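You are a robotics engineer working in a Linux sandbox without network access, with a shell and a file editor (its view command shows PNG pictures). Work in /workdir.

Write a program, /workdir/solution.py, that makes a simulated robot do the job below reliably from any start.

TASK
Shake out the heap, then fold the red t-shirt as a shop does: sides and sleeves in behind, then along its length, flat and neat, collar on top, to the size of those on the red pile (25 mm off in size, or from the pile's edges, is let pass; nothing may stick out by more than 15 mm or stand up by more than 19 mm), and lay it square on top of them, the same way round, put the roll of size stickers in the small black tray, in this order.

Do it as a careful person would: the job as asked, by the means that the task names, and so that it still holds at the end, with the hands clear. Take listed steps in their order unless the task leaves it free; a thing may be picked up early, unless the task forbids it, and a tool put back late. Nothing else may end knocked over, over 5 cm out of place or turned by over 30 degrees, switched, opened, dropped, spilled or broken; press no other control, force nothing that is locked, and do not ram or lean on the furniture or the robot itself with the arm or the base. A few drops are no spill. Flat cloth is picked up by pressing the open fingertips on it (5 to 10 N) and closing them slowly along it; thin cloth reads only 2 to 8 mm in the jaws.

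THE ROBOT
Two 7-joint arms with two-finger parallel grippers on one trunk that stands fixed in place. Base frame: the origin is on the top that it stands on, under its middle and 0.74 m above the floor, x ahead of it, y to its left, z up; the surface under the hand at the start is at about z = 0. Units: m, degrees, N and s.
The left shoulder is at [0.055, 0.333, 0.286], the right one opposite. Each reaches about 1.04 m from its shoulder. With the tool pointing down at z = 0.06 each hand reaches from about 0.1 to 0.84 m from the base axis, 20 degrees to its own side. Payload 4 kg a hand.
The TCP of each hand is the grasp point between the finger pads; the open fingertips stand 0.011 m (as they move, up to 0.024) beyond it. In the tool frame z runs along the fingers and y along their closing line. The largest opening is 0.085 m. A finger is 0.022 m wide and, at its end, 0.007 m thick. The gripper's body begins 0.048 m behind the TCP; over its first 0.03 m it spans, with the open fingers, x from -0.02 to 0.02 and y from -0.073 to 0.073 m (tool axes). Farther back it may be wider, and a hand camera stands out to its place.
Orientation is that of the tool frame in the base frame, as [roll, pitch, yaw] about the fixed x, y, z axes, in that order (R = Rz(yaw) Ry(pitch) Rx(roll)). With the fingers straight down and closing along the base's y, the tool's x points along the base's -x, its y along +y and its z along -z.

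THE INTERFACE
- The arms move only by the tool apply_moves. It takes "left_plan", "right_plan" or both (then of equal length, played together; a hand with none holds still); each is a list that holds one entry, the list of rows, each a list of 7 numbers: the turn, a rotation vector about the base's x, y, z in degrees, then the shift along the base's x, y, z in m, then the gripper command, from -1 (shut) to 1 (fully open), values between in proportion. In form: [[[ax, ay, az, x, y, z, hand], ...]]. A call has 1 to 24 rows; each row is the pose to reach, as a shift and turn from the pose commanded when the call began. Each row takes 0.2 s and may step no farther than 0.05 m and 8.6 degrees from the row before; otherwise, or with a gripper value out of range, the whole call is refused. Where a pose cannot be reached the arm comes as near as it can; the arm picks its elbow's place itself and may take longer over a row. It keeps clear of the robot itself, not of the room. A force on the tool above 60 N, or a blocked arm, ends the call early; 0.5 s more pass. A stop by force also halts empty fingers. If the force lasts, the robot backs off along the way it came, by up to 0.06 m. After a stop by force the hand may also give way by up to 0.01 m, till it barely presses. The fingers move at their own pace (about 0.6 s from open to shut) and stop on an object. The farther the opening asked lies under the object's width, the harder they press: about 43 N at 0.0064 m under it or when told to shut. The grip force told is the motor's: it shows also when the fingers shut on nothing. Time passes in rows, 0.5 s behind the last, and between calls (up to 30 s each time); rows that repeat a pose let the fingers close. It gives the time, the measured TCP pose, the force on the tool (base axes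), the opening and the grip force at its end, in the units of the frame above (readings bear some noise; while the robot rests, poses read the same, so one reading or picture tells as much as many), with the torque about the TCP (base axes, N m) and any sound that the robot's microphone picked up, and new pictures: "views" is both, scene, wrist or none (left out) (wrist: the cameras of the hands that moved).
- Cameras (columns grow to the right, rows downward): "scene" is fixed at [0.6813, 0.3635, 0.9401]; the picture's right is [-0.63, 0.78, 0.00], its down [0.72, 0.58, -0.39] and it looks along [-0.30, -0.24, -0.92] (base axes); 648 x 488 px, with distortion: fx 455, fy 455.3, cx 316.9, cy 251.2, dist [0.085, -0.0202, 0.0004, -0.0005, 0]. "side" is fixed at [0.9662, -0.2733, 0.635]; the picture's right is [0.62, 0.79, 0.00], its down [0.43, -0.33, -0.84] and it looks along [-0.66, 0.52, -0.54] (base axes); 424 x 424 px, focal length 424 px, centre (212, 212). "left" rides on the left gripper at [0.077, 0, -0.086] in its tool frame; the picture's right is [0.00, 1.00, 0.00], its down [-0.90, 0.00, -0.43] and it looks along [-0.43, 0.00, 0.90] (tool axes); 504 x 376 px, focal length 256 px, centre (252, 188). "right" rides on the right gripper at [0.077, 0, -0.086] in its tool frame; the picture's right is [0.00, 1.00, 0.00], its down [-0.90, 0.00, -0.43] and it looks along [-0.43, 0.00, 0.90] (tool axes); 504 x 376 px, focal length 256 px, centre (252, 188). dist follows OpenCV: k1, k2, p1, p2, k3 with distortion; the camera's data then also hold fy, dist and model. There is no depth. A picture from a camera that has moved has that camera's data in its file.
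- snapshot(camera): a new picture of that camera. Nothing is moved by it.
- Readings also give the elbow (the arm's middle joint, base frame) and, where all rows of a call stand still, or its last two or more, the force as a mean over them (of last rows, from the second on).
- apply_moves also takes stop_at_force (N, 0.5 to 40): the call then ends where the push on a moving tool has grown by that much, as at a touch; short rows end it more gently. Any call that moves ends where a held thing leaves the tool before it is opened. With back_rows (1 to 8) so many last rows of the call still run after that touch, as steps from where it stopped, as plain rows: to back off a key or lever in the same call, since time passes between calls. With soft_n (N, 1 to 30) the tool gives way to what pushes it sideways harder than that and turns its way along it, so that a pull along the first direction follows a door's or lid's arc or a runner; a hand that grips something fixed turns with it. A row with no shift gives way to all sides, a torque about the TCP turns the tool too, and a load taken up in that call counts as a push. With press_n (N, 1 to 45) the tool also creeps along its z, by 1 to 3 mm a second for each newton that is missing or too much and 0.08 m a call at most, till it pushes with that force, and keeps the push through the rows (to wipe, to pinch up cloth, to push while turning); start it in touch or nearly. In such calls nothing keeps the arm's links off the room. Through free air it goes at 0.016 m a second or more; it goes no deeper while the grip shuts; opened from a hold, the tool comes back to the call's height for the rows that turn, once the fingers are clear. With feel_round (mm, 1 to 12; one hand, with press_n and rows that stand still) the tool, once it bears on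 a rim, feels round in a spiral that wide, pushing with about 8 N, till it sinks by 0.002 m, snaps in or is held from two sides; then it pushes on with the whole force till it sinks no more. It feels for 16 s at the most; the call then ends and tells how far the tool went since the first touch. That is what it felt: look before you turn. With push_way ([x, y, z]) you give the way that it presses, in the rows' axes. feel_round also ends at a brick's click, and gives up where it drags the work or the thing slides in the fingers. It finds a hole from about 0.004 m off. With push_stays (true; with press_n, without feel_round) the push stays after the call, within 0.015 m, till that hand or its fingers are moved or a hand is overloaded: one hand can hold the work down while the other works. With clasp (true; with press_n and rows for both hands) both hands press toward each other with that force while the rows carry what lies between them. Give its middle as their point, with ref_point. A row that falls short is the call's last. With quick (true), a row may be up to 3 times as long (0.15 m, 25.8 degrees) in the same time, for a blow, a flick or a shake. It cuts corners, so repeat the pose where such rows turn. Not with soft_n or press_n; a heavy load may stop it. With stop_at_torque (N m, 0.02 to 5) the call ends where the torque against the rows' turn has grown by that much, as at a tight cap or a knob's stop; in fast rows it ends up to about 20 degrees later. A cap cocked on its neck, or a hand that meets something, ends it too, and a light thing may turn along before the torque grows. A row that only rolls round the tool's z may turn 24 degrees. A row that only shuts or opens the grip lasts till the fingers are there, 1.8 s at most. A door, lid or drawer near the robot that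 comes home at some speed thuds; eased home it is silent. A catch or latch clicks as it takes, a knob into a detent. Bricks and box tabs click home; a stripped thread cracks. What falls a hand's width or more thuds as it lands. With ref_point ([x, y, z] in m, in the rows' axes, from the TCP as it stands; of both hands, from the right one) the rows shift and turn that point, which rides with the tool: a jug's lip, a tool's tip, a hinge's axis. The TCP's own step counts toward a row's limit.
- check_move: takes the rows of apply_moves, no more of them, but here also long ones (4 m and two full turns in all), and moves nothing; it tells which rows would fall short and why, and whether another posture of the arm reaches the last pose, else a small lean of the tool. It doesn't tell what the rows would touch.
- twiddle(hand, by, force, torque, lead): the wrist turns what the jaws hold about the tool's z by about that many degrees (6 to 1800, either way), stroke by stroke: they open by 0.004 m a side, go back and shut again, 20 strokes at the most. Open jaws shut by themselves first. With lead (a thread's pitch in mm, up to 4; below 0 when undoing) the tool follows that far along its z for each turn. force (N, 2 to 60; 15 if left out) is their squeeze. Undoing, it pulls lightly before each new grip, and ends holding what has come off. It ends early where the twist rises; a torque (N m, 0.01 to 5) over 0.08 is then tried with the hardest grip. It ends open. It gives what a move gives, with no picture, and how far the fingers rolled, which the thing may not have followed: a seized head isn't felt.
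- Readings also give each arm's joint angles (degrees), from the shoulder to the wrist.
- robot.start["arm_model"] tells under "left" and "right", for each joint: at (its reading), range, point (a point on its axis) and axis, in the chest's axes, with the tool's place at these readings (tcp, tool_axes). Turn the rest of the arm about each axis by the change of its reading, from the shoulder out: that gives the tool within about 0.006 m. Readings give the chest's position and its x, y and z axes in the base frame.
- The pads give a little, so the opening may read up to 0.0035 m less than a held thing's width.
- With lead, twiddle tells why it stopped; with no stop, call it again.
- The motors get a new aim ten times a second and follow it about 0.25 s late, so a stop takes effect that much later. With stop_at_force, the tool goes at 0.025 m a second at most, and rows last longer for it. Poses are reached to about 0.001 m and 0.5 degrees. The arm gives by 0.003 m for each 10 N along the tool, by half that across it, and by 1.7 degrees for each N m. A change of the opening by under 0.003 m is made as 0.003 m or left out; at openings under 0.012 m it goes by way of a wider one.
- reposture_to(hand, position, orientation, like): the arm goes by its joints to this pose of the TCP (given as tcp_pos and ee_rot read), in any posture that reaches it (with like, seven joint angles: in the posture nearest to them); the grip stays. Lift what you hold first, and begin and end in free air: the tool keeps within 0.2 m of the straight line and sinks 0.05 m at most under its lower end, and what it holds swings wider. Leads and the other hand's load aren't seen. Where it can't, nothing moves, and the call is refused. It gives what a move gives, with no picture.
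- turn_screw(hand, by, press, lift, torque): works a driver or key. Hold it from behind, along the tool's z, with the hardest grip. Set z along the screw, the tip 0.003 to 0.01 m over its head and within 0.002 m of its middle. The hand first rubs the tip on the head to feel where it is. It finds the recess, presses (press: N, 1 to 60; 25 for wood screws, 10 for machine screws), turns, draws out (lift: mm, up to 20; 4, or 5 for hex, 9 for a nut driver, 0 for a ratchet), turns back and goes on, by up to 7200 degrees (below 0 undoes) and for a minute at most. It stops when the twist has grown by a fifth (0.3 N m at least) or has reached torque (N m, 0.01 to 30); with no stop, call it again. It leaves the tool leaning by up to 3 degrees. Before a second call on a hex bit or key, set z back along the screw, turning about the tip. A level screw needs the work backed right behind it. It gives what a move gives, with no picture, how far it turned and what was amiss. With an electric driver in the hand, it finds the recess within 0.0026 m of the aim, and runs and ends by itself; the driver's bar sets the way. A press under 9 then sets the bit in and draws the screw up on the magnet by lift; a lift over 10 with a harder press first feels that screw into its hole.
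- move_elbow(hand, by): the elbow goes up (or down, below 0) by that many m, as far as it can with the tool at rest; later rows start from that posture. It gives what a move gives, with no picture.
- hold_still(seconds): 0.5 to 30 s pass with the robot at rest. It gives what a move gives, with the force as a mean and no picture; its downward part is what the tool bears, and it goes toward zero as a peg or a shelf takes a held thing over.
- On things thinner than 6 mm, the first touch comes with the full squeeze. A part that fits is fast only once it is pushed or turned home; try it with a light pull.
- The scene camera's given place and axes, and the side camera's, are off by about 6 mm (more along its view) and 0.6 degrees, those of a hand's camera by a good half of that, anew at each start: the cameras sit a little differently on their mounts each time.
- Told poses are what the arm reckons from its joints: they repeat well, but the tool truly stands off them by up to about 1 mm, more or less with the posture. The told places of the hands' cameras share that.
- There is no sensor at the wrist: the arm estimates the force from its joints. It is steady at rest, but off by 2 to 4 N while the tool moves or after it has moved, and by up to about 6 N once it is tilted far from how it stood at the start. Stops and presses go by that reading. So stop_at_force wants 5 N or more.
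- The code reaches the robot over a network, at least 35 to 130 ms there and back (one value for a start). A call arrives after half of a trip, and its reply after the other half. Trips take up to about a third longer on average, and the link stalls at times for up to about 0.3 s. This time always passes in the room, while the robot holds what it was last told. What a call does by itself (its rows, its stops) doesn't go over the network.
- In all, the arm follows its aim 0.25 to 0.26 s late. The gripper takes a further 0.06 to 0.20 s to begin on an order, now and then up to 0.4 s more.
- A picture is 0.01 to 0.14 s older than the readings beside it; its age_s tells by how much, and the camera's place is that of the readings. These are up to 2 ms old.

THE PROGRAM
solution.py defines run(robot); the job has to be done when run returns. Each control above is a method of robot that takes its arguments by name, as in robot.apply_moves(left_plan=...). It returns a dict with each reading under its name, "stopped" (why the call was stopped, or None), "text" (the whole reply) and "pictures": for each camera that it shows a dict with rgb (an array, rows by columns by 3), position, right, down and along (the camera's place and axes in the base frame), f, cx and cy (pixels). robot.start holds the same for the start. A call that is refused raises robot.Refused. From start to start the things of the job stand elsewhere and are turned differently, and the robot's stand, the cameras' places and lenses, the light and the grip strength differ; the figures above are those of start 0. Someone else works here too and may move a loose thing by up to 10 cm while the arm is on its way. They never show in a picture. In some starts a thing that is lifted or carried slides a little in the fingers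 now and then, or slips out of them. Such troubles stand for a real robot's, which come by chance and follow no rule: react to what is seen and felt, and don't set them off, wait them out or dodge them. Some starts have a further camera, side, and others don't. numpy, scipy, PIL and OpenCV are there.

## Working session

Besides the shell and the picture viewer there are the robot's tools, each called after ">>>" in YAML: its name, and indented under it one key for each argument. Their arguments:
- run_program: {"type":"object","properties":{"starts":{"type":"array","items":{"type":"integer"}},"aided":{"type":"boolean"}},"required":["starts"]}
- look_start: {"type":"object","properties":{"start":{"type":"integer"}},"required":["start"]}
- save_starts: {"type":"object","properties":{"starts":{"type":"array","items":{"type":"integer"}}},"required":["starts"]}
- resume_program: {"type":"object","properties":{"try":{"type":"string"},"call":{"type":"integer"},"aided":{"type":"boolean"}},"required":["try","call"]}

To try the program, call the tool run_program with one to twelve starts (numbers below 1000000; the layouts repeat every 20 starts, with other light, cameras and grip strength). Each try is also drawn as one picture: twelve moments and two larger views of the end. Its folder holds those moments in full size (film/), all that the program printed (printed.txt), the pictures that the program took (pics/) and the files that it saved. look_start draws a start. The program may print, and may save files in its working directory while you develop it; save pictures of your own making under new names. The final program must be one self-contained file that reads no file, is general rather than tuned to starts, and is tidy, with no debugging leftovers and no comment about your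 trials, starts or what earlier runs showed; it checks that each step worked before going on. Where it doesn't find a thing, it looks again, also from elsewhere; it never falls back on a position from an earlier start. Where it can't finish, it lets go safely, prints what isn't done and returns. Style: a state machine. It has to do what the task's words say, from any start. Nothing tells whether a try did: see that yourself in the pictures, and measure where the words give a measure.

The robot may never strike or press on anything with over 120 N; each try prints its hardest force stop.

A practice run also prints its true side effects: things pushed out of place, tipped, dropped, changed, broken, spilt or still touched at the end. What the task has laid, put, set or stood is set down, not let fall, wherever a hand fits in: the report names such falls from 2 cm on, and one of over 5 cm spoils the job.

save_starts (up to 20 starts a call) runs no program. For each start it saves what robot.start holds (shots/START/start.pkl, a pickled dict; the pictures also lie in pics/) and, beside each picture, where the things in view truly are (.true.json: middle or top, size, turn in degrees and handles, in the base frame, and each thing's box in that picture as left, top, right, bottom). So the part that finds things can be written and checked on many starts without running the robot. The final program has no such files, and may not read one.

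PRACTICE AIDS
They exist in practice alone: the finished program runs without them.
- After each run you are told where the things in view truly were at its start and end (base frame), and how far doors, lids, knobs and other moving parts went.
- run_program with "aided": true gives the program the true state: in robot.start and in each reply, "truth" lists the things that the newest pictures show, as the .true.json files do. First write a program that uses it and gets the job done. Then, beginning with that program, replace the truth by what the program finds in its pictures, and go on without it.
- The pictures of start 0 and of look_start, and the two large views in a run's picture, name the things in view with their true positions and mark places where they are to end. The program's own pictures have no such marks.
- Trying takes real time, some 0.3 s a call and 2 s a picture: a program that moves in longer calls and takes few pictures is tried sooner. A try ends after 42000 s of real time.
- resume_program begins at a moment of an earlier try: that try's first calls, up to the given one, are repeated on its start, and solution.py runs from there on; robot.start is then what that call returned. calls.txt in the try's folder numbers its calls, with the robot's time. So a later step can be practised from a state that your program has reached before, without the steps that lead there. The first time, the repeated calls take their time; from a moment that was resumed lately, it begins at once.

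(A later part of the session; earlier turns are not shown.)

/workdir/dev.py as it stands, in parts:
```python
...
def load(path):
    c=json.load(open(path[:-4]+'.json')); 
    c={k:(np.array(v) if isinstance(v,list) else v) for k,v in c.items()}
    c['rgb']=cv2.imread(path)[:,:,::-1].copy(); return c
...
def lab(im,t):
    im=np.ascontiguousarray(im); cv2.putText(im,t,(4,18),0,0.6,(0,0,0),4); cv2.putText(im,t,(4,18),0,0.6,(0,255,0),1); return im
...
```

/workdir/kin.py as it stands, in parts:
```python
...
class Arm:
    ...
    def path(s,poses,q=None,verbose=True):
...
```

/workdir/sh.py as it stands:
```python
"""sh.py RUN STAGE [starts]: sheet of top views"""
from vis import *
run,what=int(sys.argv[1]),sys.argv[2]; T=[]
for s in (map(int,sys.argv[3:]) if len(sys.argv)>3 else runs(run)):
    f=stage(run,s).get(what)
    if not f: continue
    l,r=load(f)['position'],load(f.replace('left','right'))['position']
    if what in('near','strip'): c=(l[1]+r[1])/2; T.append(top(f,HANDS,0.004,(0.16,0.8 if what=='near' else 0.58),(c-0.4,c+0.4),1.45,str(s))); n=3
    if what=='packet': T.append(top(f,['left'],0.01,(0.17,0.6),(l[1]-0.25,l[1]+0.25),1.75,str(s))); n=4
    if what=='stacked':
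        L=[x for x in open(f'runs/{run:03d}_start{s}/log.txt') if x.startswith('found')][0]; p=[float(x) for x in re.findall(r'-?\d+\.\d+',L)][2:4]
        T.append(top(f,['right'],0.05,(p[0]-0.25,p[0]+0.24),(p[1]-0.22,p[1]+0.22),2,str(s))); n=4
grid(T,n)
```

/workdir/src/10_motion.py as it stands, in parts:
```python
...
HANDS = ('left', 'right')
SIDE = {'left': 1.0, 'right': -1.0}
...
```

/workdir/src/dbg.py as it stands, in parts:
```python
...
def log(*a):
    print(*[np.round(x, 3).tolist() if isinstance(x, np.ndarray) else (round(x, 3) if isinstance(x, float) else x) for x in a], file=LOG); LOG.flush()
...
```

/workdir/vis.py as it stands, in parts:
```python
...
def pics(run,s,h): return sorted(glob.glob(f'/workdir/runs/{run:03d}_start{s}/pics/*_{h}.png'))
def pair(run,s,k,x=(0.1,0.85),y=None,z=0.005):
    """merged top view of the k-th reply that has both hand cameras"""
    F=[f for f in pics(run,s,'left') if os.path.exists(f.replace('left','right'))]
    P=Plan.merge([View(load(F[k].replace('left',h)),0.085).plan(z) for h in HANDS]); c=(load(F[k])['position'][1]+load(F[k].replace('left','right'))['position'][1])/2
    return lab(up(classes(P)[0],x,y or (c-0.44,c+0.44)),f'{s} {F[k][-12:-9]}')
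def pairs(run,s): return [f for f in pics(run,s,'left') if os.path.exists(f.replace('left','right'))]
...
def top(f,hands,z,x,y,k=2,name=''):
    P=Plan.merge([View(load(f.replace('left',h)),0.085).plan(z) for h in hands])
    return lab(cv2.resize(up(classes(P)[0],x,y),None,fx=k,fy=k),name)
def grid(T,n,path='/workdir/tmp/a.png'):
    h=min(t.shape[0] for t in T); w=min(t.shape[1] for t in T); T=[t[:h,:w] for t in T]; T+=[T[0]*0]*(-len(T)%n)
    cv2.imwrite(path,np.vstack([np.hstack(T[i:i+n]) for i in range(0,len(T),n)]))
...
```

>>> run_program:
  starts: [0,1,3,4,5,6,9,11,12,14,15,18]
  aided: true

```text
start 0: the program ran to its end; ended at 322 s after 111 calls; force stops 0; side effects: none; picture: runs/008_start0/film.png
truly, at the start (base frame, m): red t-shirt middle [0.494, -0.005, 0.041], its own corners (two of the hem, then the upper outer ends) [[0.399, -0.018, 0.009], [0.502, 0.017, 0.001], [0.408, -0.112, 0.008], [0.419, 0.059, 0.001]], the middle of its top edge [0.6, -0.039, 0.004], 12% lying open; roll of size stickers middle [0.647, 0.333, 0.014], turned 79.0 degrees; band tray top [0.481, 0.351, 0.004], turned 115.0 degrees; small black tray middle [0.481, 0.351, 0.013], turned 115.0 degrees; pink face towel middle [0.41, 0.616, 0.033], its own corners [[0.42, 0.584, 0.007], [0.365, 0.708, 0.027], [0.468, 0.6, 0.007], [0.384, 0.518, 0.043]], 18% lying open; towel basket middle [0.395, 0.62, 0.05], turned 90.0 degrees
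truly, at the end (base frame, m): red t-shirt middle [0.517, -0.337, 0.043], its own corners (two of the hem, then the upper outer ends) [[0.382, -0.176, 0.005], [0.517, -0.096, 0.016], [0.581, -0.202, 0.016], [0.531, -0.499, 0.052]], the middle of its top edge [0.328, -0.395, 0.041], 39% lying open; roll of size stickers middle [0.48, 0.35, 0.018], turned 79.0 degrees; band tray top [0.481, 0.351, 0.004], turned 116.0 degrees; small black tray middle [0.481, 0.351, 0.013], turned 116.0 degrees; pink face towel middle [0.41, 0.616, 0.033], its own corners [[0.42, 0.584, 0.007], [0.365, 0.708, 0.027], [0.468, 0.6, 0.007], [0.384, 0.518, 0.043]], 18% lying open; towel basket middle [0.395, 0.62, 0.05], turned 90.0 degrees; folded red t-shirt middle [0.481, -0.4, 0.029], turned 91.0 degrees; folded red t-shirt middle [0.476, -0.403, 0.009], turned 89.0 degrees

start 1: the program ran to its end; ended at 316 s after 111 calls; force stops 0; side effects: none; picture: runs/008_start1/film.png
truly, at the start (base frame, m): red t-shirt middle [0.506, 0.065, 0.041], its own corners (two of the hem, then the upper outer ends) [[0.601, 0.078, 0.009], [0.498, 0.043, 0.001], [0.592, 0.172, 0.008], [0.581, 0.001, 0.001]], the middle of its top edge [0.4, 0.099, 0.004], 12% lying open; roll of size stickers middle [0.672, 0.435, 0.014], turned 79.0 degrees; band tray top [0.526, 0.441, 0.004], turned 85.0 degrees; small black tray middle [0.526, 0.441, 0.013], turned 85.0 degrees; pink face towel middle [0.41, 0.716, 0.033], its own corners [[0.42, 0.684, 0.007], [0.365, 0.808, 0.027], [0.468, 0.7, 0.007], [0.384, 0.618, 0.043]], 18% lying open; towel basket middle [0.395, 0.72, 0.05], turned 90.0 degrees
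truly, at the end (base frame, m): red t-shirt middle [0.558, -0.312, 0.053], its own corners (two of the hem, then the upper outer ends) [[0.433, -0.349, 0.047], [0.433, -0.215, 0.049], [0.555, -0.355, 0.047], [0.542, -0.263, 0.05]], the middle of its top edge [0.387, -0.292, 0.043], 28% lying open; roll of size stickers middle [0.53, 0.442, 0.018], turned 78.0 degrees; band tray top [0.529, 0.443, 0.004], turned 85.0 degrees; small black tray middle [0.529, 0.443, 0.013], turned 85.0 degrees; pink face towel middle [0.41, 0.716, 0.033], its own corners [[0.42, 0.684, 0.007], [0.365, 0.808, 0.027], [0.468, 0.7, 0.007], [0.384, 0.618, 0.043]], 18% lying open; towel basket middle [0.395, 0.72, 0.05], turned 90.0 degrees; folded red t-shirt middle [0.533, -0.312, 0.029], turned 88.0 degrees; folded red t-shirt middle [0.528, -0.312, 0.009], turned 86.0 degrees

start 3: the program ran to its end; ended at 180 s after 63 calls; force stops 0; side effects: none; picture: runs/008_start3/film.png
truly, at the start (base frame, m): red t-shirt middle [0.494, -0.005, 0.041], its own corners (two of the hem, then the upper outer ends) [[0.399, -0.018, 0.009], [0.502, 0.017, 0.001], [0.408, -0.112, 0.008], [0.419, 0.059, 0.001]], the middle of its top edge [0.6, -0.039, 0.004], 12% lying open; roll of size stickers middle [0.642, 0.337, 0.014], turned 95.0 degrees; band tray top [0.505, 0.343, 0.004], turned 108.0 degrees; small black tray middle [0.505, 0.343, 0.013], turned 108.0 degrees; pink face towel middle [0.41, 0.616, 0.033], its own corners [[0.42, 0.584, 0.007], [0.365, 0.708, 0.027], [0.468, 0.6, 0.007], [0.384, 0.518, 0.043]], 18% lying open; towel basket middle [0.395, 0.62, 0.05], turned 90.0 degrees
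truly, at the end (base frame, m): red t-shirt middle [0.314, 0.031, 0.011], its own corners (two of the hem, then the upper outer ends) [[0.263, 0.387, 0.005], [0.492, 0.086, 0.006], [0.243, -0.334, 0.038], [0.53, 0.201, 0.002]], the middle of its top edge [0.42, -0.163, 0.002], 43% lying open; roll of size stickers middle [0.507, 0.345, 0.018], turned 104.0 degrees; band tray top [0.506, 0.344, 0.004], turned 109.0 degrees; small black tray middle [0.506, 0.344, 0.013], turned 109.0 degrees; pink face towel middle [0.41, 0.616, 0.033], its own corners [[0.42, 0.584, 0.007], [0.365, 0.708, 0.027], [0.468, 0.6, 0.007], [0.384, 0.518, 0.043]], 18% lying open; towel basket middle [0.395, 0.62, 0.05], turned 90.0 degrees
trouble in clear_roll : the roll was not carried
trouble in take_shoulder : the shirt does not lie with its front up

start 4: the program ran to its end; ended at 316 s after 115 calls; force stops 0; side effects: none; picture: runs/008_start4/film.png
truly, at the start (base frame, m): red t-shirt middle [0.406, -0.135, 0.041], its own corners (two of the hem, then the upper outer ends) [[0.501, -0.122, 0.009], [0.398, -0.157, 0.001], [0.492, -0.028, 0.008], [0.481, -0.199, 0.001]], the middle of its top edge [0.3, -0.101, 0.004], 12% lying open; roll of size stickers middle [0.598, 0.216, 0.014], turned 114.0 degrees; band tray top [0.379, 0.248, 0.004], turned 71.0 degrees; small black tray middle [0.379, 0.248, 0.013], turned 71.0 degrees; pink face towel middle [0.31, 0.516, 0.033], its own corners [[0.32, 0.484, 0.007], [0.265, 0.608, 0.027], [0.368, 0.5, 0.007], [0.284, 0.418, 0.043]], 18% lying open; towel basket middle [0.295, 0.52, 0.05], turned 90.0 degrees; folded red t-shirt middle [0.335, -0.459, 0.029], turned 95.0 degrees
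truly, at the end (base frame, m): red t-shirt middle [0.365, -0.005, 0.012], its own corners (two of the hem, then the upper outer ends) [[0.295, 0.325, 0.012], [0.37, 0.199, 0.012], [0.333, -0.163, 0.035], [0.406, -0.143, 0.005]], the middle of its top edge [0.352, -0.284, 0.002], 45% lying open; roll of size stickers middle [0.394, 0.278, 0.022], turned 118.0 degrees; band tray top [0.385, 0.264, 0.01], turned 72.0 degrees; small black tray middle [0.385, 0.265, 0.018], turned 72.0 degrees; pink face towel middle [0.311, 0.519, 0.033], its own corners [[0.321, 0.486, 0.007], [0.265, 0.61, 0.027], [0.369, 0.503, 0.007], [0.285, 0.42, 0.043]], 18% lying open; towel basket middle [0.295, 0.522, 0.05], turned 91.0 degrees
trouble in fold_length : the edge of the cloth cannot be pinched
trouble in stow_roll : the roll or the tray is not found

start 5: the program ran to its end; ended at 308 s after 111 calls; force stops 0; side effects: none; picture: runs/008_start5/film.png
truly, at the start (base frame, m): red t-shirt middle [0.494, 0.195, 0.041], its own corners (two of the hem, then the upper outer ends) [[0.399, 0.182, 0.009], [0.502, 0.217, 0.001], [0.408, 0.088, 0.008], [0.419, 0.259, 0.001]], the middle of its top edge [0.6, 0.161, 0.004], 12% lying open; roll of size stickers middle [0.69, 0.504, 0.014], turned 123.0 degrees; band tray top [0.528, 0.548, 0.004], turned 90.0 degrees; small black tray middle [0.528, 0.548, 0.013], turned 90.0 degrees; folded red t-shirt middle [0.515, -0.214, 0.029], turned 92.0 degrees; folded red t-shirt middle [0.51, -0.219, 0.009], turned 89.0 degrees
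truly, at the end (base frame, m): red t-shirt middle [0.563, -0.247, 0.053], its own corners (two of the hem, then the upper outer ends) [[0.365, -0.297, 0.044], [0.383, -0.136, 0.058], [0.659, -0.278, 0.044], [0.583, -0.248, 0.055]], the middle of its top edge [0.422, -0.219, 0.048], 28% lying open; roll of size stickers middle [0.532, 0.543, 0.018], turned 123.0 degrees; band tray top [0.533, 0.546, 0.004], turned 90.0 degrees; small black tray middle [0.533, 0.546, 0.013], turned 90.0 degrees; pink face towel middle [0.41, 0.816, 0.033], its own corners [[0.42, 0.784, 0.007], [0.365, 0.908, 0.027], [0.468, 0.8, 0.007], [0.384, 0.718, 0.043]], 18% lying open; towel basket middle [0.395, 0.82, 0.05], turned 90.0 degrees; folded red t-shirt middle [0.515, -0.215, 0.029], turned 92.0 degrees; folded red t-shirt middle [0.51, -0.22, 0.009], turned 89.0 degrees

start 6: the program ran to its end; ended at 306 s after 111 calls; force stops 0; side effects: none; picture: runs/008_start6/film.png
truly, at the start (base frame, m): red t-shirt middle [0.506, -0.035, 0.041], its own corners (two of the hem, then the upper outer ends) [[0.601, -0.022, 0.009], [0.498, -0.057, 0.001], [0.592, 0.072, 0.008], [0.581, -0.099, 0.001]], the middle of its top edge [0.4, -0.001, 0.004], 12% lying open; roll of size stickers middle [0.659, 0.32, 0.014], turned 102.0 degrees; band tray top [0.494, 0.361, 0.004], turned 59.0 degrees; small black tray middle [0.494, 0.361, 0.013], turned 59.0 degrees; pink face towel middle [0.41, 0.616, 0.033], its own corners [[0.42, 0.584, 0.007], [0.365, 0.708, 0.027], [0.468, 0.6, 0.007], [0.384, 0.518, 0.043]], 18% lying open; towel basket middle [0.395, 0.62, 0.05], turned 90.0 degrees
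truly, at the end (base frame, m): red t-shirt middle [0.398, 0.053, 0.015], its own corners (two of the hem, then the upper outer ends) [[0.308, 0.228, 0.002], [0.456, 0.21, 0.014], [0.37, 0.048, 0.004], [0.443, 0.07, 0.015]], the middle of its top edge [0.404, 0.229, 0.003], 28% lying open; roll of size stickers middle [0.495, 0.355, 0.018], turned 99.0 degrees; band tray top [0.494, 0.36, 0.004], turned 59.0 degrees; small black tray middle [0.494, 0.36, 0.013], turned 59.0 degrees; pink face towel middle [0.41, 0.616, 0.033], its own corners [[0.42, 0.584, 0.007], [0.365, 0.708, 0.027], [0.468, 0.6, 0.007], [0.384, 0.518, 0.043]], 18% lying open; towel basket middle [0.395, 0.62, 0.05], turned 90.0 degrees
trouble in stack : the edge of the cloth cannot be pinched

start 9: the program ran to its end; ended at 302 s after 100 calls; force stops 0; side effects: none; picture: runs/008_start9/film.png
truly, at the start (base frame, m): red t-shirt middle [0.494, 0.095, 0.041], its own corners (two of the hem, then the upper outer ends) [[0.399, 0.082, 0.009], [0.502, 0.117, 0.001], [0.408, -0.012, 0.008], [0.419, 0.159, 0.001]], the middle of its top edge [0.6, 0.061, 0.004], 12% lying open; roll of size stickers middle [0.69, 0.423, 0.014], turned 84.0 degrees; band tray top [0.479, 0.463, 0.004], turned 94.0 degrees; small black tray middle [0.479, 0.463, 0.013], turned 94.0 degrees; pink face towel middle [0.41, 0.716, 0.033], its own corners [[0.42, 0.684, 0.007], [0.365, 0.808, 0.027], [0.468, 0.7, 0.007], [0.384, 0.618, 0.043]], 18% lying open; towel basket middle [0.395, 0.72, 0.05], turned 90.0 degrees
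truly, at the end (base frame, m): red t-shirt middle [0.608, -0.318, 0.06], its own corners (two of the hem, then the upper outer ends) [[0.466, -0.398, 0.047], [0.394, -0.185, 0.037], [0.655, -0.311, 0.048], [0.628, -0.32, 0.095]], the middle of its top edge [0.51, -0.397, 0.044], 26% lying open; roll of size stickers middle [0.485, 0.462, 0.018], turned 83.0 degrees; band tray top [0.485, 0.463, 0.004], turned 94.0 degrees; small black tray middle [0.485, 0.463, 0.013], turned 94.0 degrees; pink face towel middle [0.41, 0.716, 0.033], its own corners [[0.42, 0.684, 0.007], [0.365, 0.808, 0.027], [0.468, 0.7, 0.007], [0.384, 0.618, 0.043]], 18% lying open; towel basket middle [0.395, 0.72, 0.05], turned 90.0 degrees; folded red t-shirt middle [0.532, -0.303, 0.029], turned 105.0 degrees; folded red t-shirt middle [0.53, -0.308, 0.009], turned 103.0 degrees

start 11: the program ran to its end; ended at 317 s after 113 calls; force stops 0; side effects: none; picture: runs/008_start11/film.png
truly, at the start (base frame, m): red t-shirt middle [0.456, -0.085, 0.041], its own corners (two of the hem, then the upper outer ends) [[0.551, -0.072, 0.009], [0.448, -0.107, 0.001], [0.542, 0.022, 0.008], [0.531, -0.149, 0.001]], the middle of its top edge [0.35, -0.051, 0.004], 12% lying open; roll of size stickers middle [0.646, 0.263, 0.014], turned 84.0 degrees; band tray top [0.478, 0.314, 0.004], turned 102.0 degrees; small black tray middle [0.478, 0.314, 0.013], turned 102.0 degrees; pink face towel middle [0.36, 0.566, 0.033], its own corners [[0.37, 0.534, 0.007], [0.315, 0.658, 0.027], [0.418, 0.55, 0.007], [0.334, 0.468, 0.043]], 18% lying open; towel basket middle [0.345, 0.57, 0.05], turned 90.0 degrees
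truly, at the end (base frame, m): red t-shirt middle [0.436, -0.495, 0.055], its own corners (two of the hem, then the upper outer ends) [[0.263, -0.492, 0.041], [0.274, -0.356, 0.05], [0.504, -0.535, 0.053], [0.446, -0.463, 0.048]], the middle of its top edge [0.309, -0.44, 0.045], 26% lying open; roll of size stickers middle [0.482, 0.311, 0.018], turned 88.0 degrees; band tray top [0.48, 0.312, 0.004], turned 102.0 degrees; small black tray middle [0.48, 0.312, 0.013], turned 102.0 degrees; pink face towel middle [0.36, 0.566, 0.033], its own corners [[0.37, 0.534, 0.007], [0.315, 0.658, 0.027], [0.418, 0.55, 0.007], [0.334, 0.468, 0.043]], 18% lying open; towel basket middle [0.345, 0.57, 0.05], turned 90.0 degrees; folded red t-shirt middle [0.383, -0.46, 0.029], turned 86.0 degrees; folded red t-shirt middle [0.378, -0.458, 0.009], turned 83.0 degrees

start 12: the program ran to its end; ended at 319 s after 113 calls; force stops 0; side effects: none; picture: runs/008_start12/film.png
truly, at the start (base frame, m): red t-shirt middle [0.406, -0.035, 0.041], its own corners (two of the hem, then the upper outer ends) [[0.501, -0.022, 0.009], [0.398, -0.057, 0.001], [0.492, 0.072, 0.008], [0.481, -0.099, 0.001]], the middle of its top edge [0.3, -0.001, 0.004], 12% lying open; roll of size stickers middle [0.581, 0.313, 0.014], turned 112.0 degrees; band tray top [0.416, 0.341, 0.004], turned 92.0 degrees; small black tray middle [0.416, 0.341, 0.013], turned 92.0 degrees; pink face towel middle [0.31, 0.616, 0.033], its own corners [[0.32, 0.584, 0.007], [0.265, 0.708, 0.027], [0.368, 0.6, 0.007], [0.284, 0.518, 0.043]], 18% lying open; towel basket middle [0.295, 0.62, 0.05], turned 90.0 degrees
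truly, at the end (base frame, m): red t-shirt middle [0.462, -0.472, 0.058], its own corners (two of the hem, then the upper outer ends) [[0.324, -0.556, 0.041], [0.413, -0.549, 0.041], [0.48, -0.33, 0.04], [0.484, -0.48, 0.05]], the middle of its top edge [0.267, -0.436, 0.041], 28% lying open; roll of size stickers middle [0.417, 0.349, 0.018], turned 112.0 degrees; band tray top [0.418, 0.345, 0.004], turned 92.0 degrees; small black tray middle [0.418, 0.345, 0.013], turned 92.0 degrees; pink face towel middle [0.31, 0.616, 0.033], its own corners [[0.32, 0.584, 0.007], [0.265, 0.708, 0.027], [0.368, 0.6, 0.007], [0.284, 0.518, 0.043]], 18% lying open; towel basket middle [0.295, 0.62, 0.05], turned 90.0 degrees; folded red t-shirt middle [0.404, -0.444, 0.029], turned 93.0 degrees; folded red t-shirt middle [0.401, -0.451, 0.009], turned 91.0 degrees

start 14: the program ran to its end; ended at 296 s after 98 calls; force stops 0; side effects: none; picture: runs/008_start14/film.png
truly, at the start (base frame, m): red t-shirt middle [0.406, -0.135, 0.041], its own corners (two of the hem, then the upper outer ends) [[0.501, -0.122, 0.009], [0.398, -0.157, 0.001], [0.492, -0.028, 0.008], [0.481, -0.199, 0.001]], the middle of its top edge [0.3, -0.101, 0.004], 12% lying open; roll of size stickers middle [0.555, 0.221, 0.014], turned 111.0 degrees; band tray top [0.426, 0.261, 0.004], turned 77.0 degrees; small black tray middle [0.426, 0.261, 0.013], turned 77.0 degrees; pink face towel middle [0.31, 0.516, 0.033], its own corners [[0.32, 0.484, 0.007], [0.265, 0.608, 0.027], [0.368, 0.5, 0.007], [0.284, 0.418, 0.043]], 18% lying open; towel basket middle [0.295, 0.52, 0.05], turned 90.0 degrees; folded red t-shirt middle [0.366, -0.446, 0.029], turned 88.0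 degrees; folded red t-shirt middle [0.36, -0.448, 0.009], turned 86.0 degrees
truly, at the end (base frame, m): red t-shirt middle [0.346, 0.073, 0.013], its own corners (two of the hem, then the upper outer ends) [[0.257, 0.213, 0.002], [0.37, 0.19, 0.022], [0.329, 0.073, 0.005], [0.398, 0.12, 0.018]], the middle of its top edge [0.358, 0.225, 0.016], 26% lying open; roll of size stickers middle [0.434, 0.266, 0.018], turned 112.0 degrees; band tray top [0.429, 0.263, 0.004], turned 76.0 degrees; small black tray middle [0.429, 0.263, 0.013], turned 76.0 degrees; pink face towel middle [0.31, 0.516, 0.033], its own corners [[0.32, 0.484, 0.007], [0.265, 0.608, 0.027], [0.368, 0.5, 0.007], [0.284, 0.418, 0.043]], 18% lying open; towel basket middle [0.295, 0.52, 0.05], turned 90.0 degrees
trouble in stack : the folded shirt is not seen

start 15: the program ran to its end; ended at 321 s after 113 calls; force stops 0; side effects: none; picture: runs/008_start15/film.png
truly, at the start (base frame, m): red t-shirt middle [0.444, -0.055, 0.041], its own corners (two of the hem, then the upper outer ends) [[0.349, -0.068, 0.009], [0.452, -0.033, 0.001], [0.358, -0.162, 0.008], [0.369, 0.009, 0.001]], the middle of its top edge [0.55, -0.089, 0.004], 12% lying open; roll of size stickers middle [0.606, 0.279, 0.014], turned 51.0 degrees; band tray top [0.454, 0.291, 0.004], turned 119.0 degrees; small black tray middle [0.454, 0.291, 0.013], turned 119.0 degrees; pink face towel middle [0.36, 0.566, 0.033], its own corners [[0.37, 0.534, 0.007], [0.315, 0.658, 0.027], [0.418, 0.55, 0.007], [0.334, 0.468, 0.043]], 18% lying open; towel basket middle [0.345, 0.57, 0.05], turned 90.0 degrees; folded red t-shirt middle [0.377, -0.43, 0.029], turned 95.0 degrees
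truly, at the end (base frame, m): red t-shirt middle [0.402, -0.443, 0.051], its own corners (two of the hem, then the upper outer ends) [[0.253, -0.498, 0.044], [0.267, -0.354, 0.048], [0.399, -0.444, 0.044], [0.433, -0.426, 0.062]], the middle of its top edge [0.219, -0.447, 0.041], 30% lying open; roll of size stickers middle [0.456, 0.29, 0.018], turned 52.0 degrees; band tray top [0.455, 0.29, 0.004], turned 119.0 degrees; small black tray middle [0.455, 0.29, 0.013], turned 119.0 degrees; pink face towel middle [0.36, 0.566, 0.033], its own corners [[0.37, 0.534, 0.007], [0.315, 0.658, 0.027], [0.418, 0.55, 0.007], [0.334, 0.468, 0.043]], 18% lying open; towel basket middle [0.345, 0.57, 0.05], turned 90.0 degrees; folded red t-shirt middle [0.375, -0.433, 0.029], turned 93.0 degrees; folded red t-shirt middle [0.373, -0.439, 0.009], turned 92.0 degrees

start 18: the program ran to its end; ended at 339 s after 118 calls; force stops 0; side effects: none; picture: runs/008_start18/film.png
truly, at the start (base frame, m): red t-shirt middle [0.394, -0.005, 0.041], its own corners (two of the hem, then the upper outer ends) [[0.299, -0.018, 0.009], [0.402, 0.017, 0.001], [0.308, -0.112, 0.008], [0.319, 0.059, 0.001]], the middle of its top edge [0.5, -0.039, 0.004], 12% lying open; roll of size stickers middle [0.551, 0.308, 0.014], turned 100.0 degrees; band tray top [0.378, 0.35, 0.004], turned 106.0 degrees; pink face towel middle [0.31, 0.616, 0.033], its own corners [[0.32, 0.584, 0.007], [0.265, 0.708, 0.027], [0.368, 0.6, 0.007], [0.284, 0.518, 0.043]], 18% lying open; towel basket middle [0.295, 0.62, 0.05], turned 90.0 degrees; small black tray middle [0.378, 0.35, 0.013], turned 106.0 degrees
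truly, at the end (base frame, m): red t-shirt middle [0.404, -0.37, 0.046], its own corners (two of the hem, then the upper outer ends) [[0.285, -0.193, 0.013], [0.4, -0.124, 0.014], [0.425, -0.362, 0.063], [0.434, -0.514, 0.047]], the middle of its top edge [0.194, -0.466, 0.041], 39% lying open; roll of size stickers middle [0.379, 0.35, 0.018], turned 97.0 degrees; band tray top [0.381, 0.351, 0.004], turned 106.0 degrees; small black tray middle [0.381, 0.351, 0.013], turned 106.0 degrees; pink face towel middle [0.31, 0.616, 0.033], its own corners [[0.32, 0.584, 0.007], [0.265, 0.708, 0.027], [0.368, 0.6, 0.007], [0.284, 0.518, 0.043]], 18% lying open; towel basket middle [0.295, 0.62, 0.05], turned 90.0 degrees; folded red t-shirt middle [0.348, -0.442, 0.029], turned 95.0 degrees; folded red t-shirt middle [0.344, -0.451, 0.009], turned 93.0 degrees
```

```bash
cd /workdir && python3 sh.py 8 near 0 1 4 5 6 9 11 12 14 15 18; for s in 0 1 4 5 6 9 11 12 14 15 18; do echo -n "$s: "; grep -A12 "^hem fold" runs/008_start$s/log.txt | grep -E "^pinched|^hung|^laid again" | grep -oP "\('l'.*?\], \K[0-9.]+(?=, -?\d+\) \('r')" | tr '\n' ' '; grep "^far fit" runs/008_start$s/log.txt | cut -d' ' -f6-; done
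```

```text
0: 0.0036 0.0036 0.0036 0.004 near edge [0.143, 0.132, 0.124, 0.118, 0.117, 0.116, 0.115, 0.124, 0.133]
1: 0.0023 0.0033 0.0033 0.0033 0.003 near edge [0.132, 0.125, 0.12, 0.115, 0.113, 0.113, 0.111, 0.113, 0.116]
4: 0.0028 0.0024 0.0024 0.011 near edge [0.13, 0.122, 0.114, 0.108, 0.113, 0.12, 0.119, 0.122, 0.146]
5: 0.0039 0.0035 0.0035 0.005 near edge [0.153, 0.143, 0.134, 0.128, 0.123, 0.122, 0.121, 0.118, 0.124]
6: 0.0032 0.0027 0.0027 0.004 near edge [0.15, 0.138, 0.132, 0.131, 0.132, 0.129, 0.127, 0.136, 0.157]
9: 0.0029 0.0024 0.0024 0.004 near edge [0.146, 0.131, 0.114, 0.102, 0.095, 0.09, 0.086, 0.086, 0.097]
11: 0.0048 0.0044 0.0044 0.004 near edge [0.143, 0.134, 0.126, 0.121, 0.116, 0.113, 0.11, 0.115, 0.122]
12: 0.004 0.0036 0.0036 0.005 near edge [0.147, 0.136, 0.127, 0.124, 0.123, 0.122, 0.118, 0.122, 0.131]
14: 0.0036 0.0031 0.0031 0.005 near edge [0.154, 0.143, 0.138, 0.135, 0.135, 0.135, 0.132, 0.139, 0.154]
15: 0.0076 0.0036 0.0036 0.005 near edge [0.141, 0.132, 0.125, 0.121, 0.121, 0.122, 0.12, 0.126, 0.134]
18: 0.0028 0.0024 0.0024 0.004 near edge [0.146, 0.138, 0.133, 0.133, 0.13, 0.13, 0.13, 0.135, 0.145]
```

View /workdir/tmp/a.png

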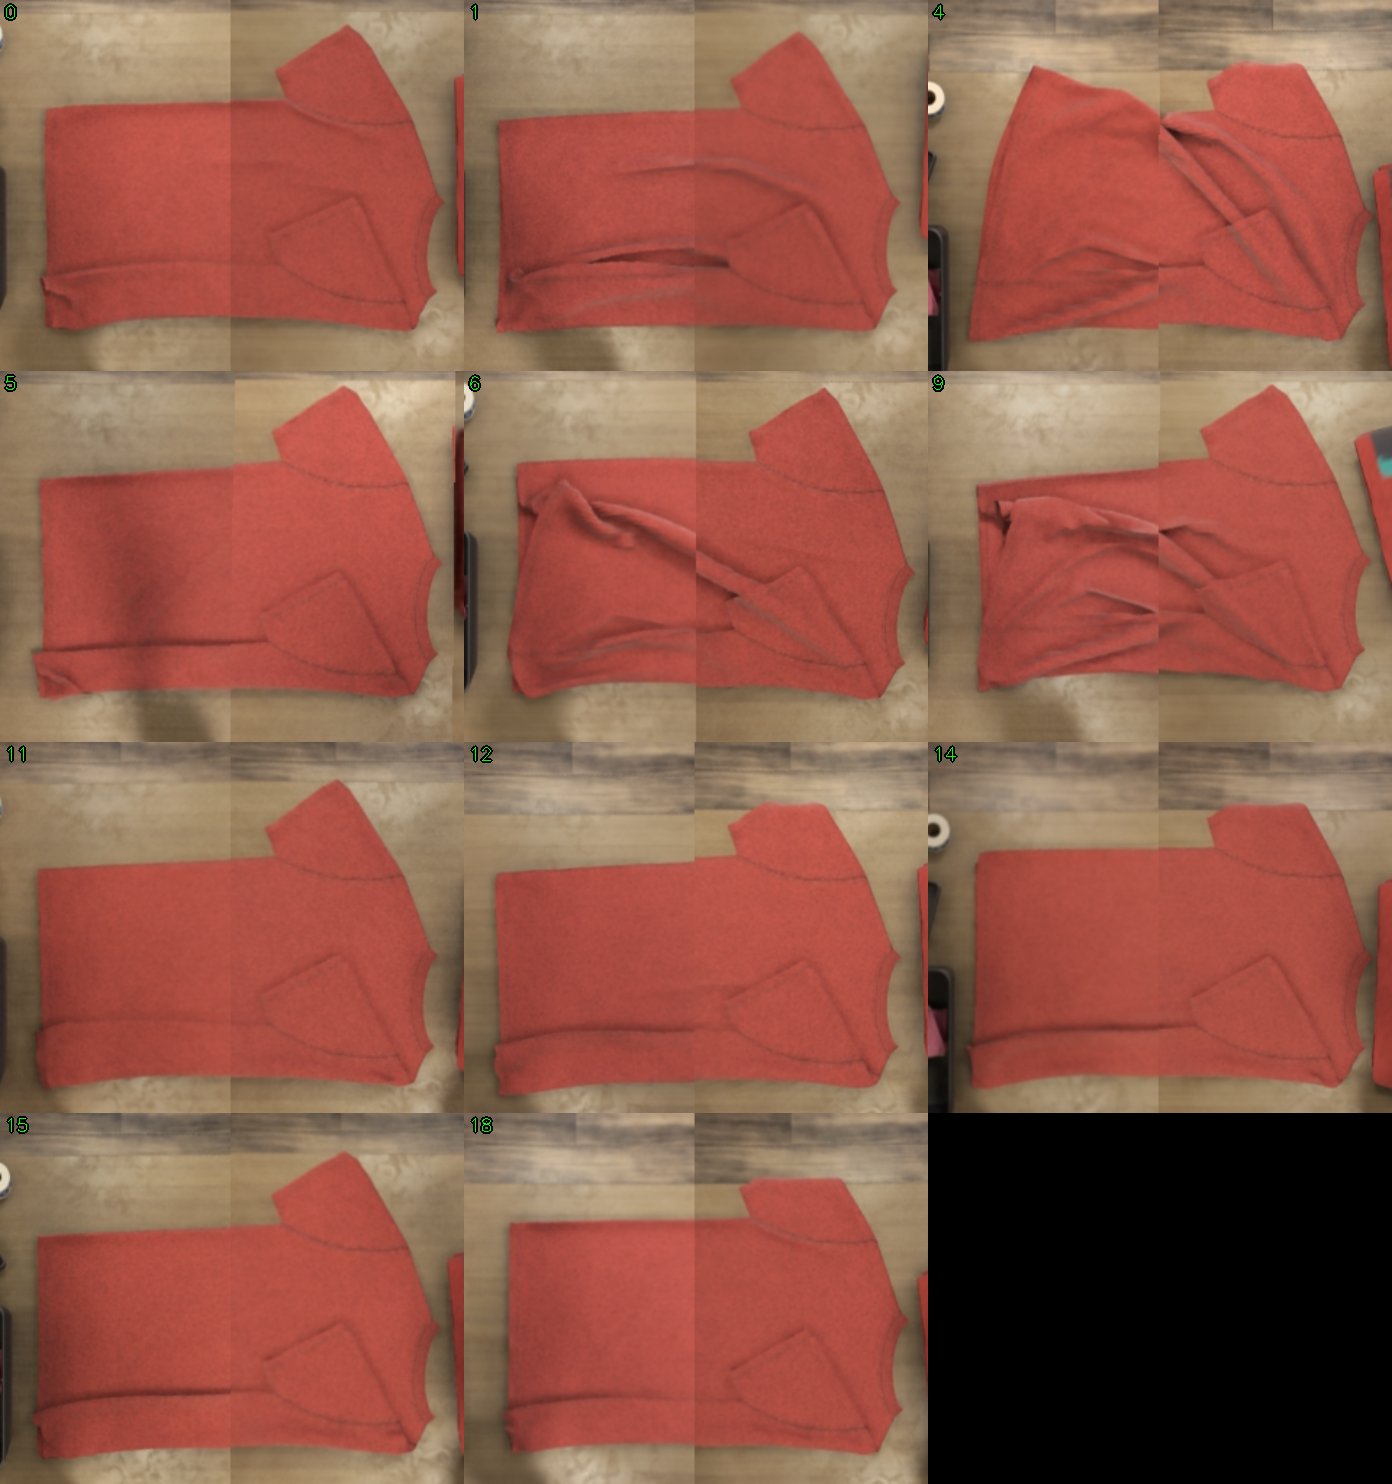

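```bash
cd /workdir && python3 - <<'E'
from vis import *
T=[]
for s in (0,1,5,11,12,15,18,6):
    F=[f for f in pairs(8,s) if int(f[-12:-9])>55]; sc=[f for f in F if os.path.exists(f.replace('left','scene'))]
    f=[f for f in F if f>sc[0]][0]; l=load(f)['position']
    T.append(top(f,['left'],0.01,(0.17,0.6),(l[1]-0.25,l[1]+0.25),1.75,str(s)))
for s in (0,1,5,11,12,15,18):
    F=[f for f in pairs(8,s) if int(f[-12:-9])>55]; sc=[f for f in F if os.path.exists(f.replace('left','scene'))]
    f=[f for f in F if f>sc[-1]][0]
    L=[x for x in open(f'runs/008_start{s}/log.txt') if x.startswith('found')][0]; p=[float(x) for x in re.findall(r'-?\d+\.\d+',L)][2:4]
    T.append(top(f,['right'],0.05,(p[0]-0.25,p[0]+0.24),(p[1]-0.25,p[1]+0.32),1.54,str(s)))
grid(T,4)
E
for s in 0 1 5 6 11 12 15 18; do echo -n "$s: "; grep "^packet" runs/008_start$s/log.txt | cut -d' ' -f4-6 | tr '\n' ' '; sed -n '/^== stack/,/^== insp/p' runs/008_start$s/log.txt | grep -E "^pinched|^peeled|^over|^on the" | grep -oP "\], \K[0-9.]+(?=, -?\d+\))" | tr '\n' ' '; echo; done
```

```text
0: -90.388 0.344 0.291 0.0032 0.0032 0.0032 0.0028 0.0028 0.0028 0.0028 0.0028 
1: -87.964 0.345 0.288 0.0063 0.005 0.0063 0.005 0.0059 0.005 0.005 0.005 
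5: -90.406 0.335 0.292 0.0039 0.0074 0.0035 0.0066 0.0031 0.0059 0.0031 0.0062 
6: -92.029 0.34 0.295 0.0084 0.0024 0.0084 0.0 0.0084 0.0027 
11: -90.548 0.347 0.289 0.0028 0.004 0.0052 0.004 0.0028 0.004 0.0024 0.0036 0.0024 0.0036 
12: -88.213 0.343 0.284 0.0032 0.0027 0.0032 0.0071 0.0032 0.0032 0.0027 0.0032 0.0027 0.0032 
15: -88.683 0.356 0.292 0.0065 0.0068 0.0061 0.0065 0.0051 0.0061 0.0047 0.0061 
18: -92.605 0.348 0.284 0.0068 0.0028 0.0068 0.0 0.0068 0.0048 0.0064 0.0032 0.0044 0.0032 0.0044 0.0032 
```

View /workdir/tmp/a.png

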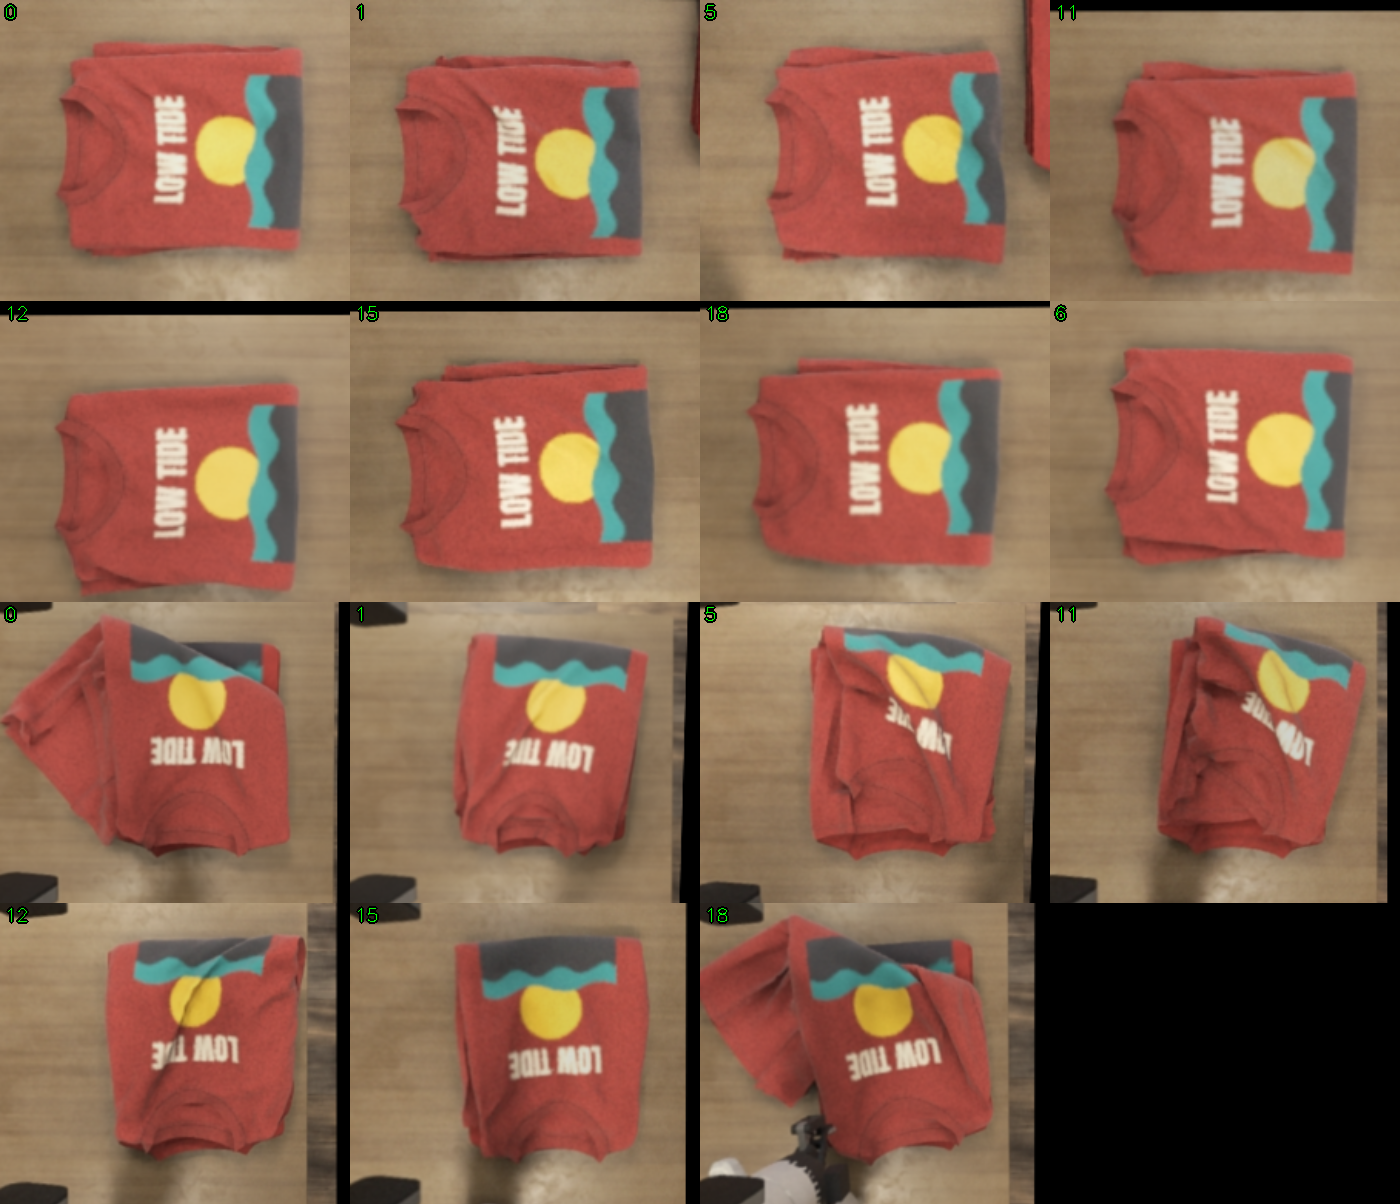

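```bash
cd /workdir && python3 - <<'E'
from vis import *
T=[]
for s in (15,1):
    sc=[f for f in pics(8,s,'scene') if int(f[-13:-10])>55]; print(sc)
    for f in sc[1:]:
        g=f.replace('scene','side'); T.append(lab(cv2.resize(cv2.imread(g if os.path.exists(g) else f),(424,340)),f'{s} {f[-13:-10]}'))
    f=pics(8,s,'right')[-1]; T.append(cv2.resize(cv2.imread(f),(424,340)))
grid(T,4)
E
for s in 15 1 6; do sed -n '/^== stack/,/^== ret/p' runs/008_start$s/log.txt | grep -E "^edge grips|^pinched|^stack |^result|! move" | cut -c1-200; done
```

```text
['/workdir/runs/008_start15/pics/114_scene.png', '/workdir/runs/008_start15/pics/123_scene.png', '/workdir/runs/008_start15/pics/124_scene.png', '/workdir/runs/008_start15/pics/125_scene.png']
['/workdir/runs/008_start1/pics/111_scene.png', '/workdir/runs/008_start1/pics/119_scene.png', '/workdir/runs/008_start1/pics/120_scene.png', '/workdir/runs/008_start1/pics/121_scene.png']
edge grips ('left', [0.484, 0.207], 91, [-13.0, -0.0]) ('right', [0.225, 0.201], -269, [13.0, 0.0]) 0.046
pinched t=263.2 real=7740 ('l', [0.462, 0.206, 0.006], [1.5, 0.0, 6.8], 0.0065, -40) ('r', [0.244, 0.204, 0.007], [-2.9, -0.4, 6.8], 0.0068, 41) 
stack {'left': array([-0.12043971,  0.10225569]), 'right': array([-0.12376189, -0.11551655])} 92.571 [0.581, -0.42] [0.257, -0.442]
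result (array([ 0.00188079, -0.01091392]), -1.8069218106169878, np.float64(0.3677200000000004), np.float64(0.3090000000000004))
edge grips ('left', [0.503, 0.202], 92, [-18.0, -1.0]) ('right', [0.233, 0.193], -268, [18.0, 1.0]) 0.046
pinched t=253.0 real=7426 ('l', [0.48, 0.201, 0.006], [2.2, 0.1, 5.2], 0.0063, -46) ('r', [0.258, 0.194, 0.006], [-1.8, 1.0, 6.9], 0.005, 34) 
stack {'left': array([-0.11872536,  0.11257907]), 'right': array([-0.11996391, -0.11028138])} 85.299 [0.73, -0.318] [0.414, -0.303]
result (array([0.00401514, 0.00024452]), -4.4490601447672855, np.float64(0.3558800000000003), np.float64(0.29300000000000037))
edge grips ('left', [0.522, 0.175], 88, [-24.0, 1.0]) ('right', [0.23, 0.185], -262, [24.0, 3.0]) 0.046
pinched t=246.1 real=7415 ('l', [0.499, 0.176, 0.008], [2.2, -0.9, 5.4], 0.0084, -55) ('r', [0.255, 0.189, 0.006], [-0.2, -3.0, 4.9], 0.0024, 28) 
edge grips ('right', [0.234, 0.185], -262, [29.0, 4.0]) 0.054
  ! move True ['right'] t=250.6 None ["right hand out of reach, approached as far as the arm can: row 2 (row 2: the arm would meet the robot's body; short by 0.004 m and 5.0 degrees)"]
  ! move False ['right'] t=252.0 None ["right hand out of reach, approached as far as the arm can: row 2 (row 2: the arm would meet the robot's body; short by 0.025 m and 3.0 degrees)"] [106.6, 48.3, 
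pinched t=254.4 real=7821 ('l', [0.499, 0.176, 0.008], [2.1, -0.9, 5.4], 0.0084, -55) ('r', [0.261, 0.189, 0.027], [0.4, -2.4, -1.1], 0.0, 32) 
edge grips ('right', [0.238, 0.185], -262, [26.0, 4.0]) 0.062
pinched t=263.3 real=8187 ('l', [0.499, 0.176, 0.008], [2.0, -0.8, 5.3], 0.0084, -55) ('r', [0.267, 0.189, 0.009], [0.2, -2.8, 2.8], 0.0027, 29) 
```

View /workdir/tmp/a.png

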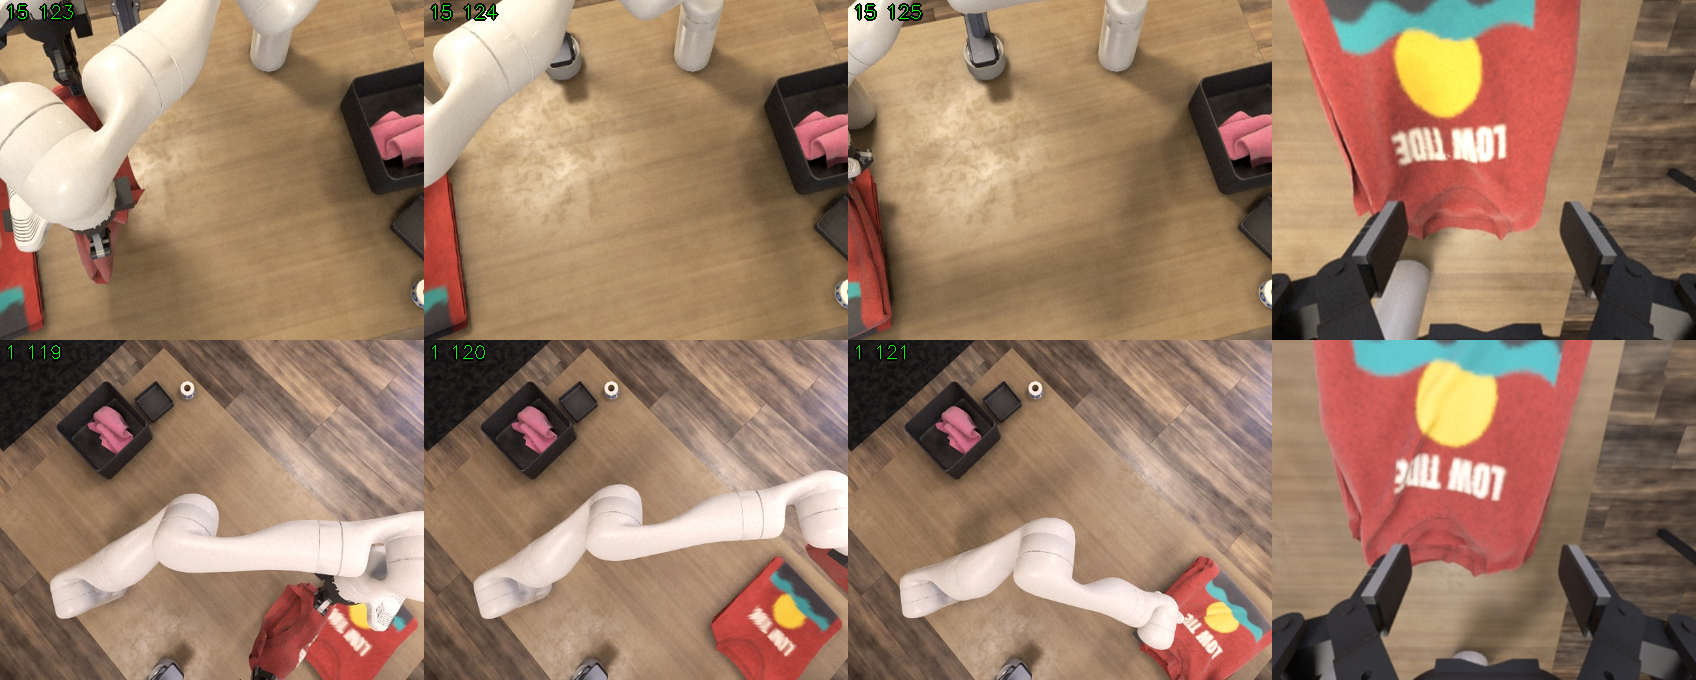

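```bash
cd /workdir
ls runs/008_start1/film runs/008_start15/film | tr '\n' ' '; for s in 0 1 5 11 12 14 15 18; do echo "$s $(grep '^strip' runs/008_start$s/log.txt | sed -E 's/top \[[^]]*\]//' | cut -d' ' -f4-)"; done
python3 - <<'E'
from vis import *
T=[]
for s,ks in ((1,(119,120,121)),(15,(123,124,125))):
    for k in ks: T.append(lab(cv2.resize(np.hstack([cv2.imread(f'runs/008_start{s}/pics/{k}_{h}.png') for h in HANDS]),None,fx=.55,fy=.55),f'{s} {k}'))
grid(T,3)
E
```

```text
runs/008_start1/film: 00_0s.png 01_24s.png 02_49s.png 03_68s.png 04_89s.png 05_112s.png 06_142s.png 07_171s.png 08_207s.png 09_250s.png 10_281s.png 11_316s.png  runs/008_start15/film: 00_0s.png 01_25s.png 02_52s.png 03_72s.png 04_91s.png 05_110s.png 06_141s.png 07_175s.png 08_210s.png 09_244s.png 10_275s.png 11_321s.png 0 88.578 0.68 0.277  near [0.149, 0.143, 0.137, 0.134, 0.133, 0.135, 0.139, 0.145, 0.16] far [0.136, 0.137, 0.138, 0.138, 0.139, 0.138, 0.143, 0.14, 0.148]
1 89.478 0.673 0.273  near [0.141, 0.139, 0.134, 0.133, 0.133, 0.136, 0.137, 0.14, 0.146] far [0.134, 0.136, 0.133, 0.137, 0.134, 0.138, 0.14, 0.147, 0.146]
5 88.801 0.675 0.278  near [0.147, 0.141, 0.14, 0.137, 0.138, 0.139, 0.138, 0.14, 0.149] far [0.126, 0.13, 0.133, 0.137, 0.14, 0.139, 0.14, 0.139, 0.142]
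11 88.66 0.681 0.273  near [0.145, 0.14, 0.136, 0.135, 0.134, 0.133, 0.137, 0.141, 0.152] far [0.135, 0.135, 0.139, 0.137, 0.136, 0.137, 0.137, 0.138, 0.144]
12 90.979 0.677 0.276  near [0.149, 0.143, 0.137, 0.133, 0.135, 0.138, 0.135, 0.136, 0.145] far [0.124, 0.13, 0.134, 0.14, 0.144, 0.138, 0.139, 0.138, 0.131]
14 89.018 0.666 0.277  near [0.147, 0.141, 0.138, 0.136, 0.139, 0.138, 0.137, 0.141, 0.152] far [0.124, 0.131, 0.137, 0.138, 0.142, 0.139, 0.142, 0.141, 0.138]
15 90.116 0.684 0.273  near [0.147, 0.14, 0.135, 0.132, 0.137, 0.137, 0.137, 0.141, 0.149] far [0.135, 0.137, 0.137, 0.14, 0.14, 0.135, 0.143, 0.141, 0.136]
18 88.975 0.669 0.272  near [0.143, 0.137, 0.133, 0.134, 0.138, 0.134, 0.136, 0.137, 0.143] far [0.13, 0.134, 0.135, 0.137, 0.138, 0.137, 0.138, 0.137, 0.133]
```

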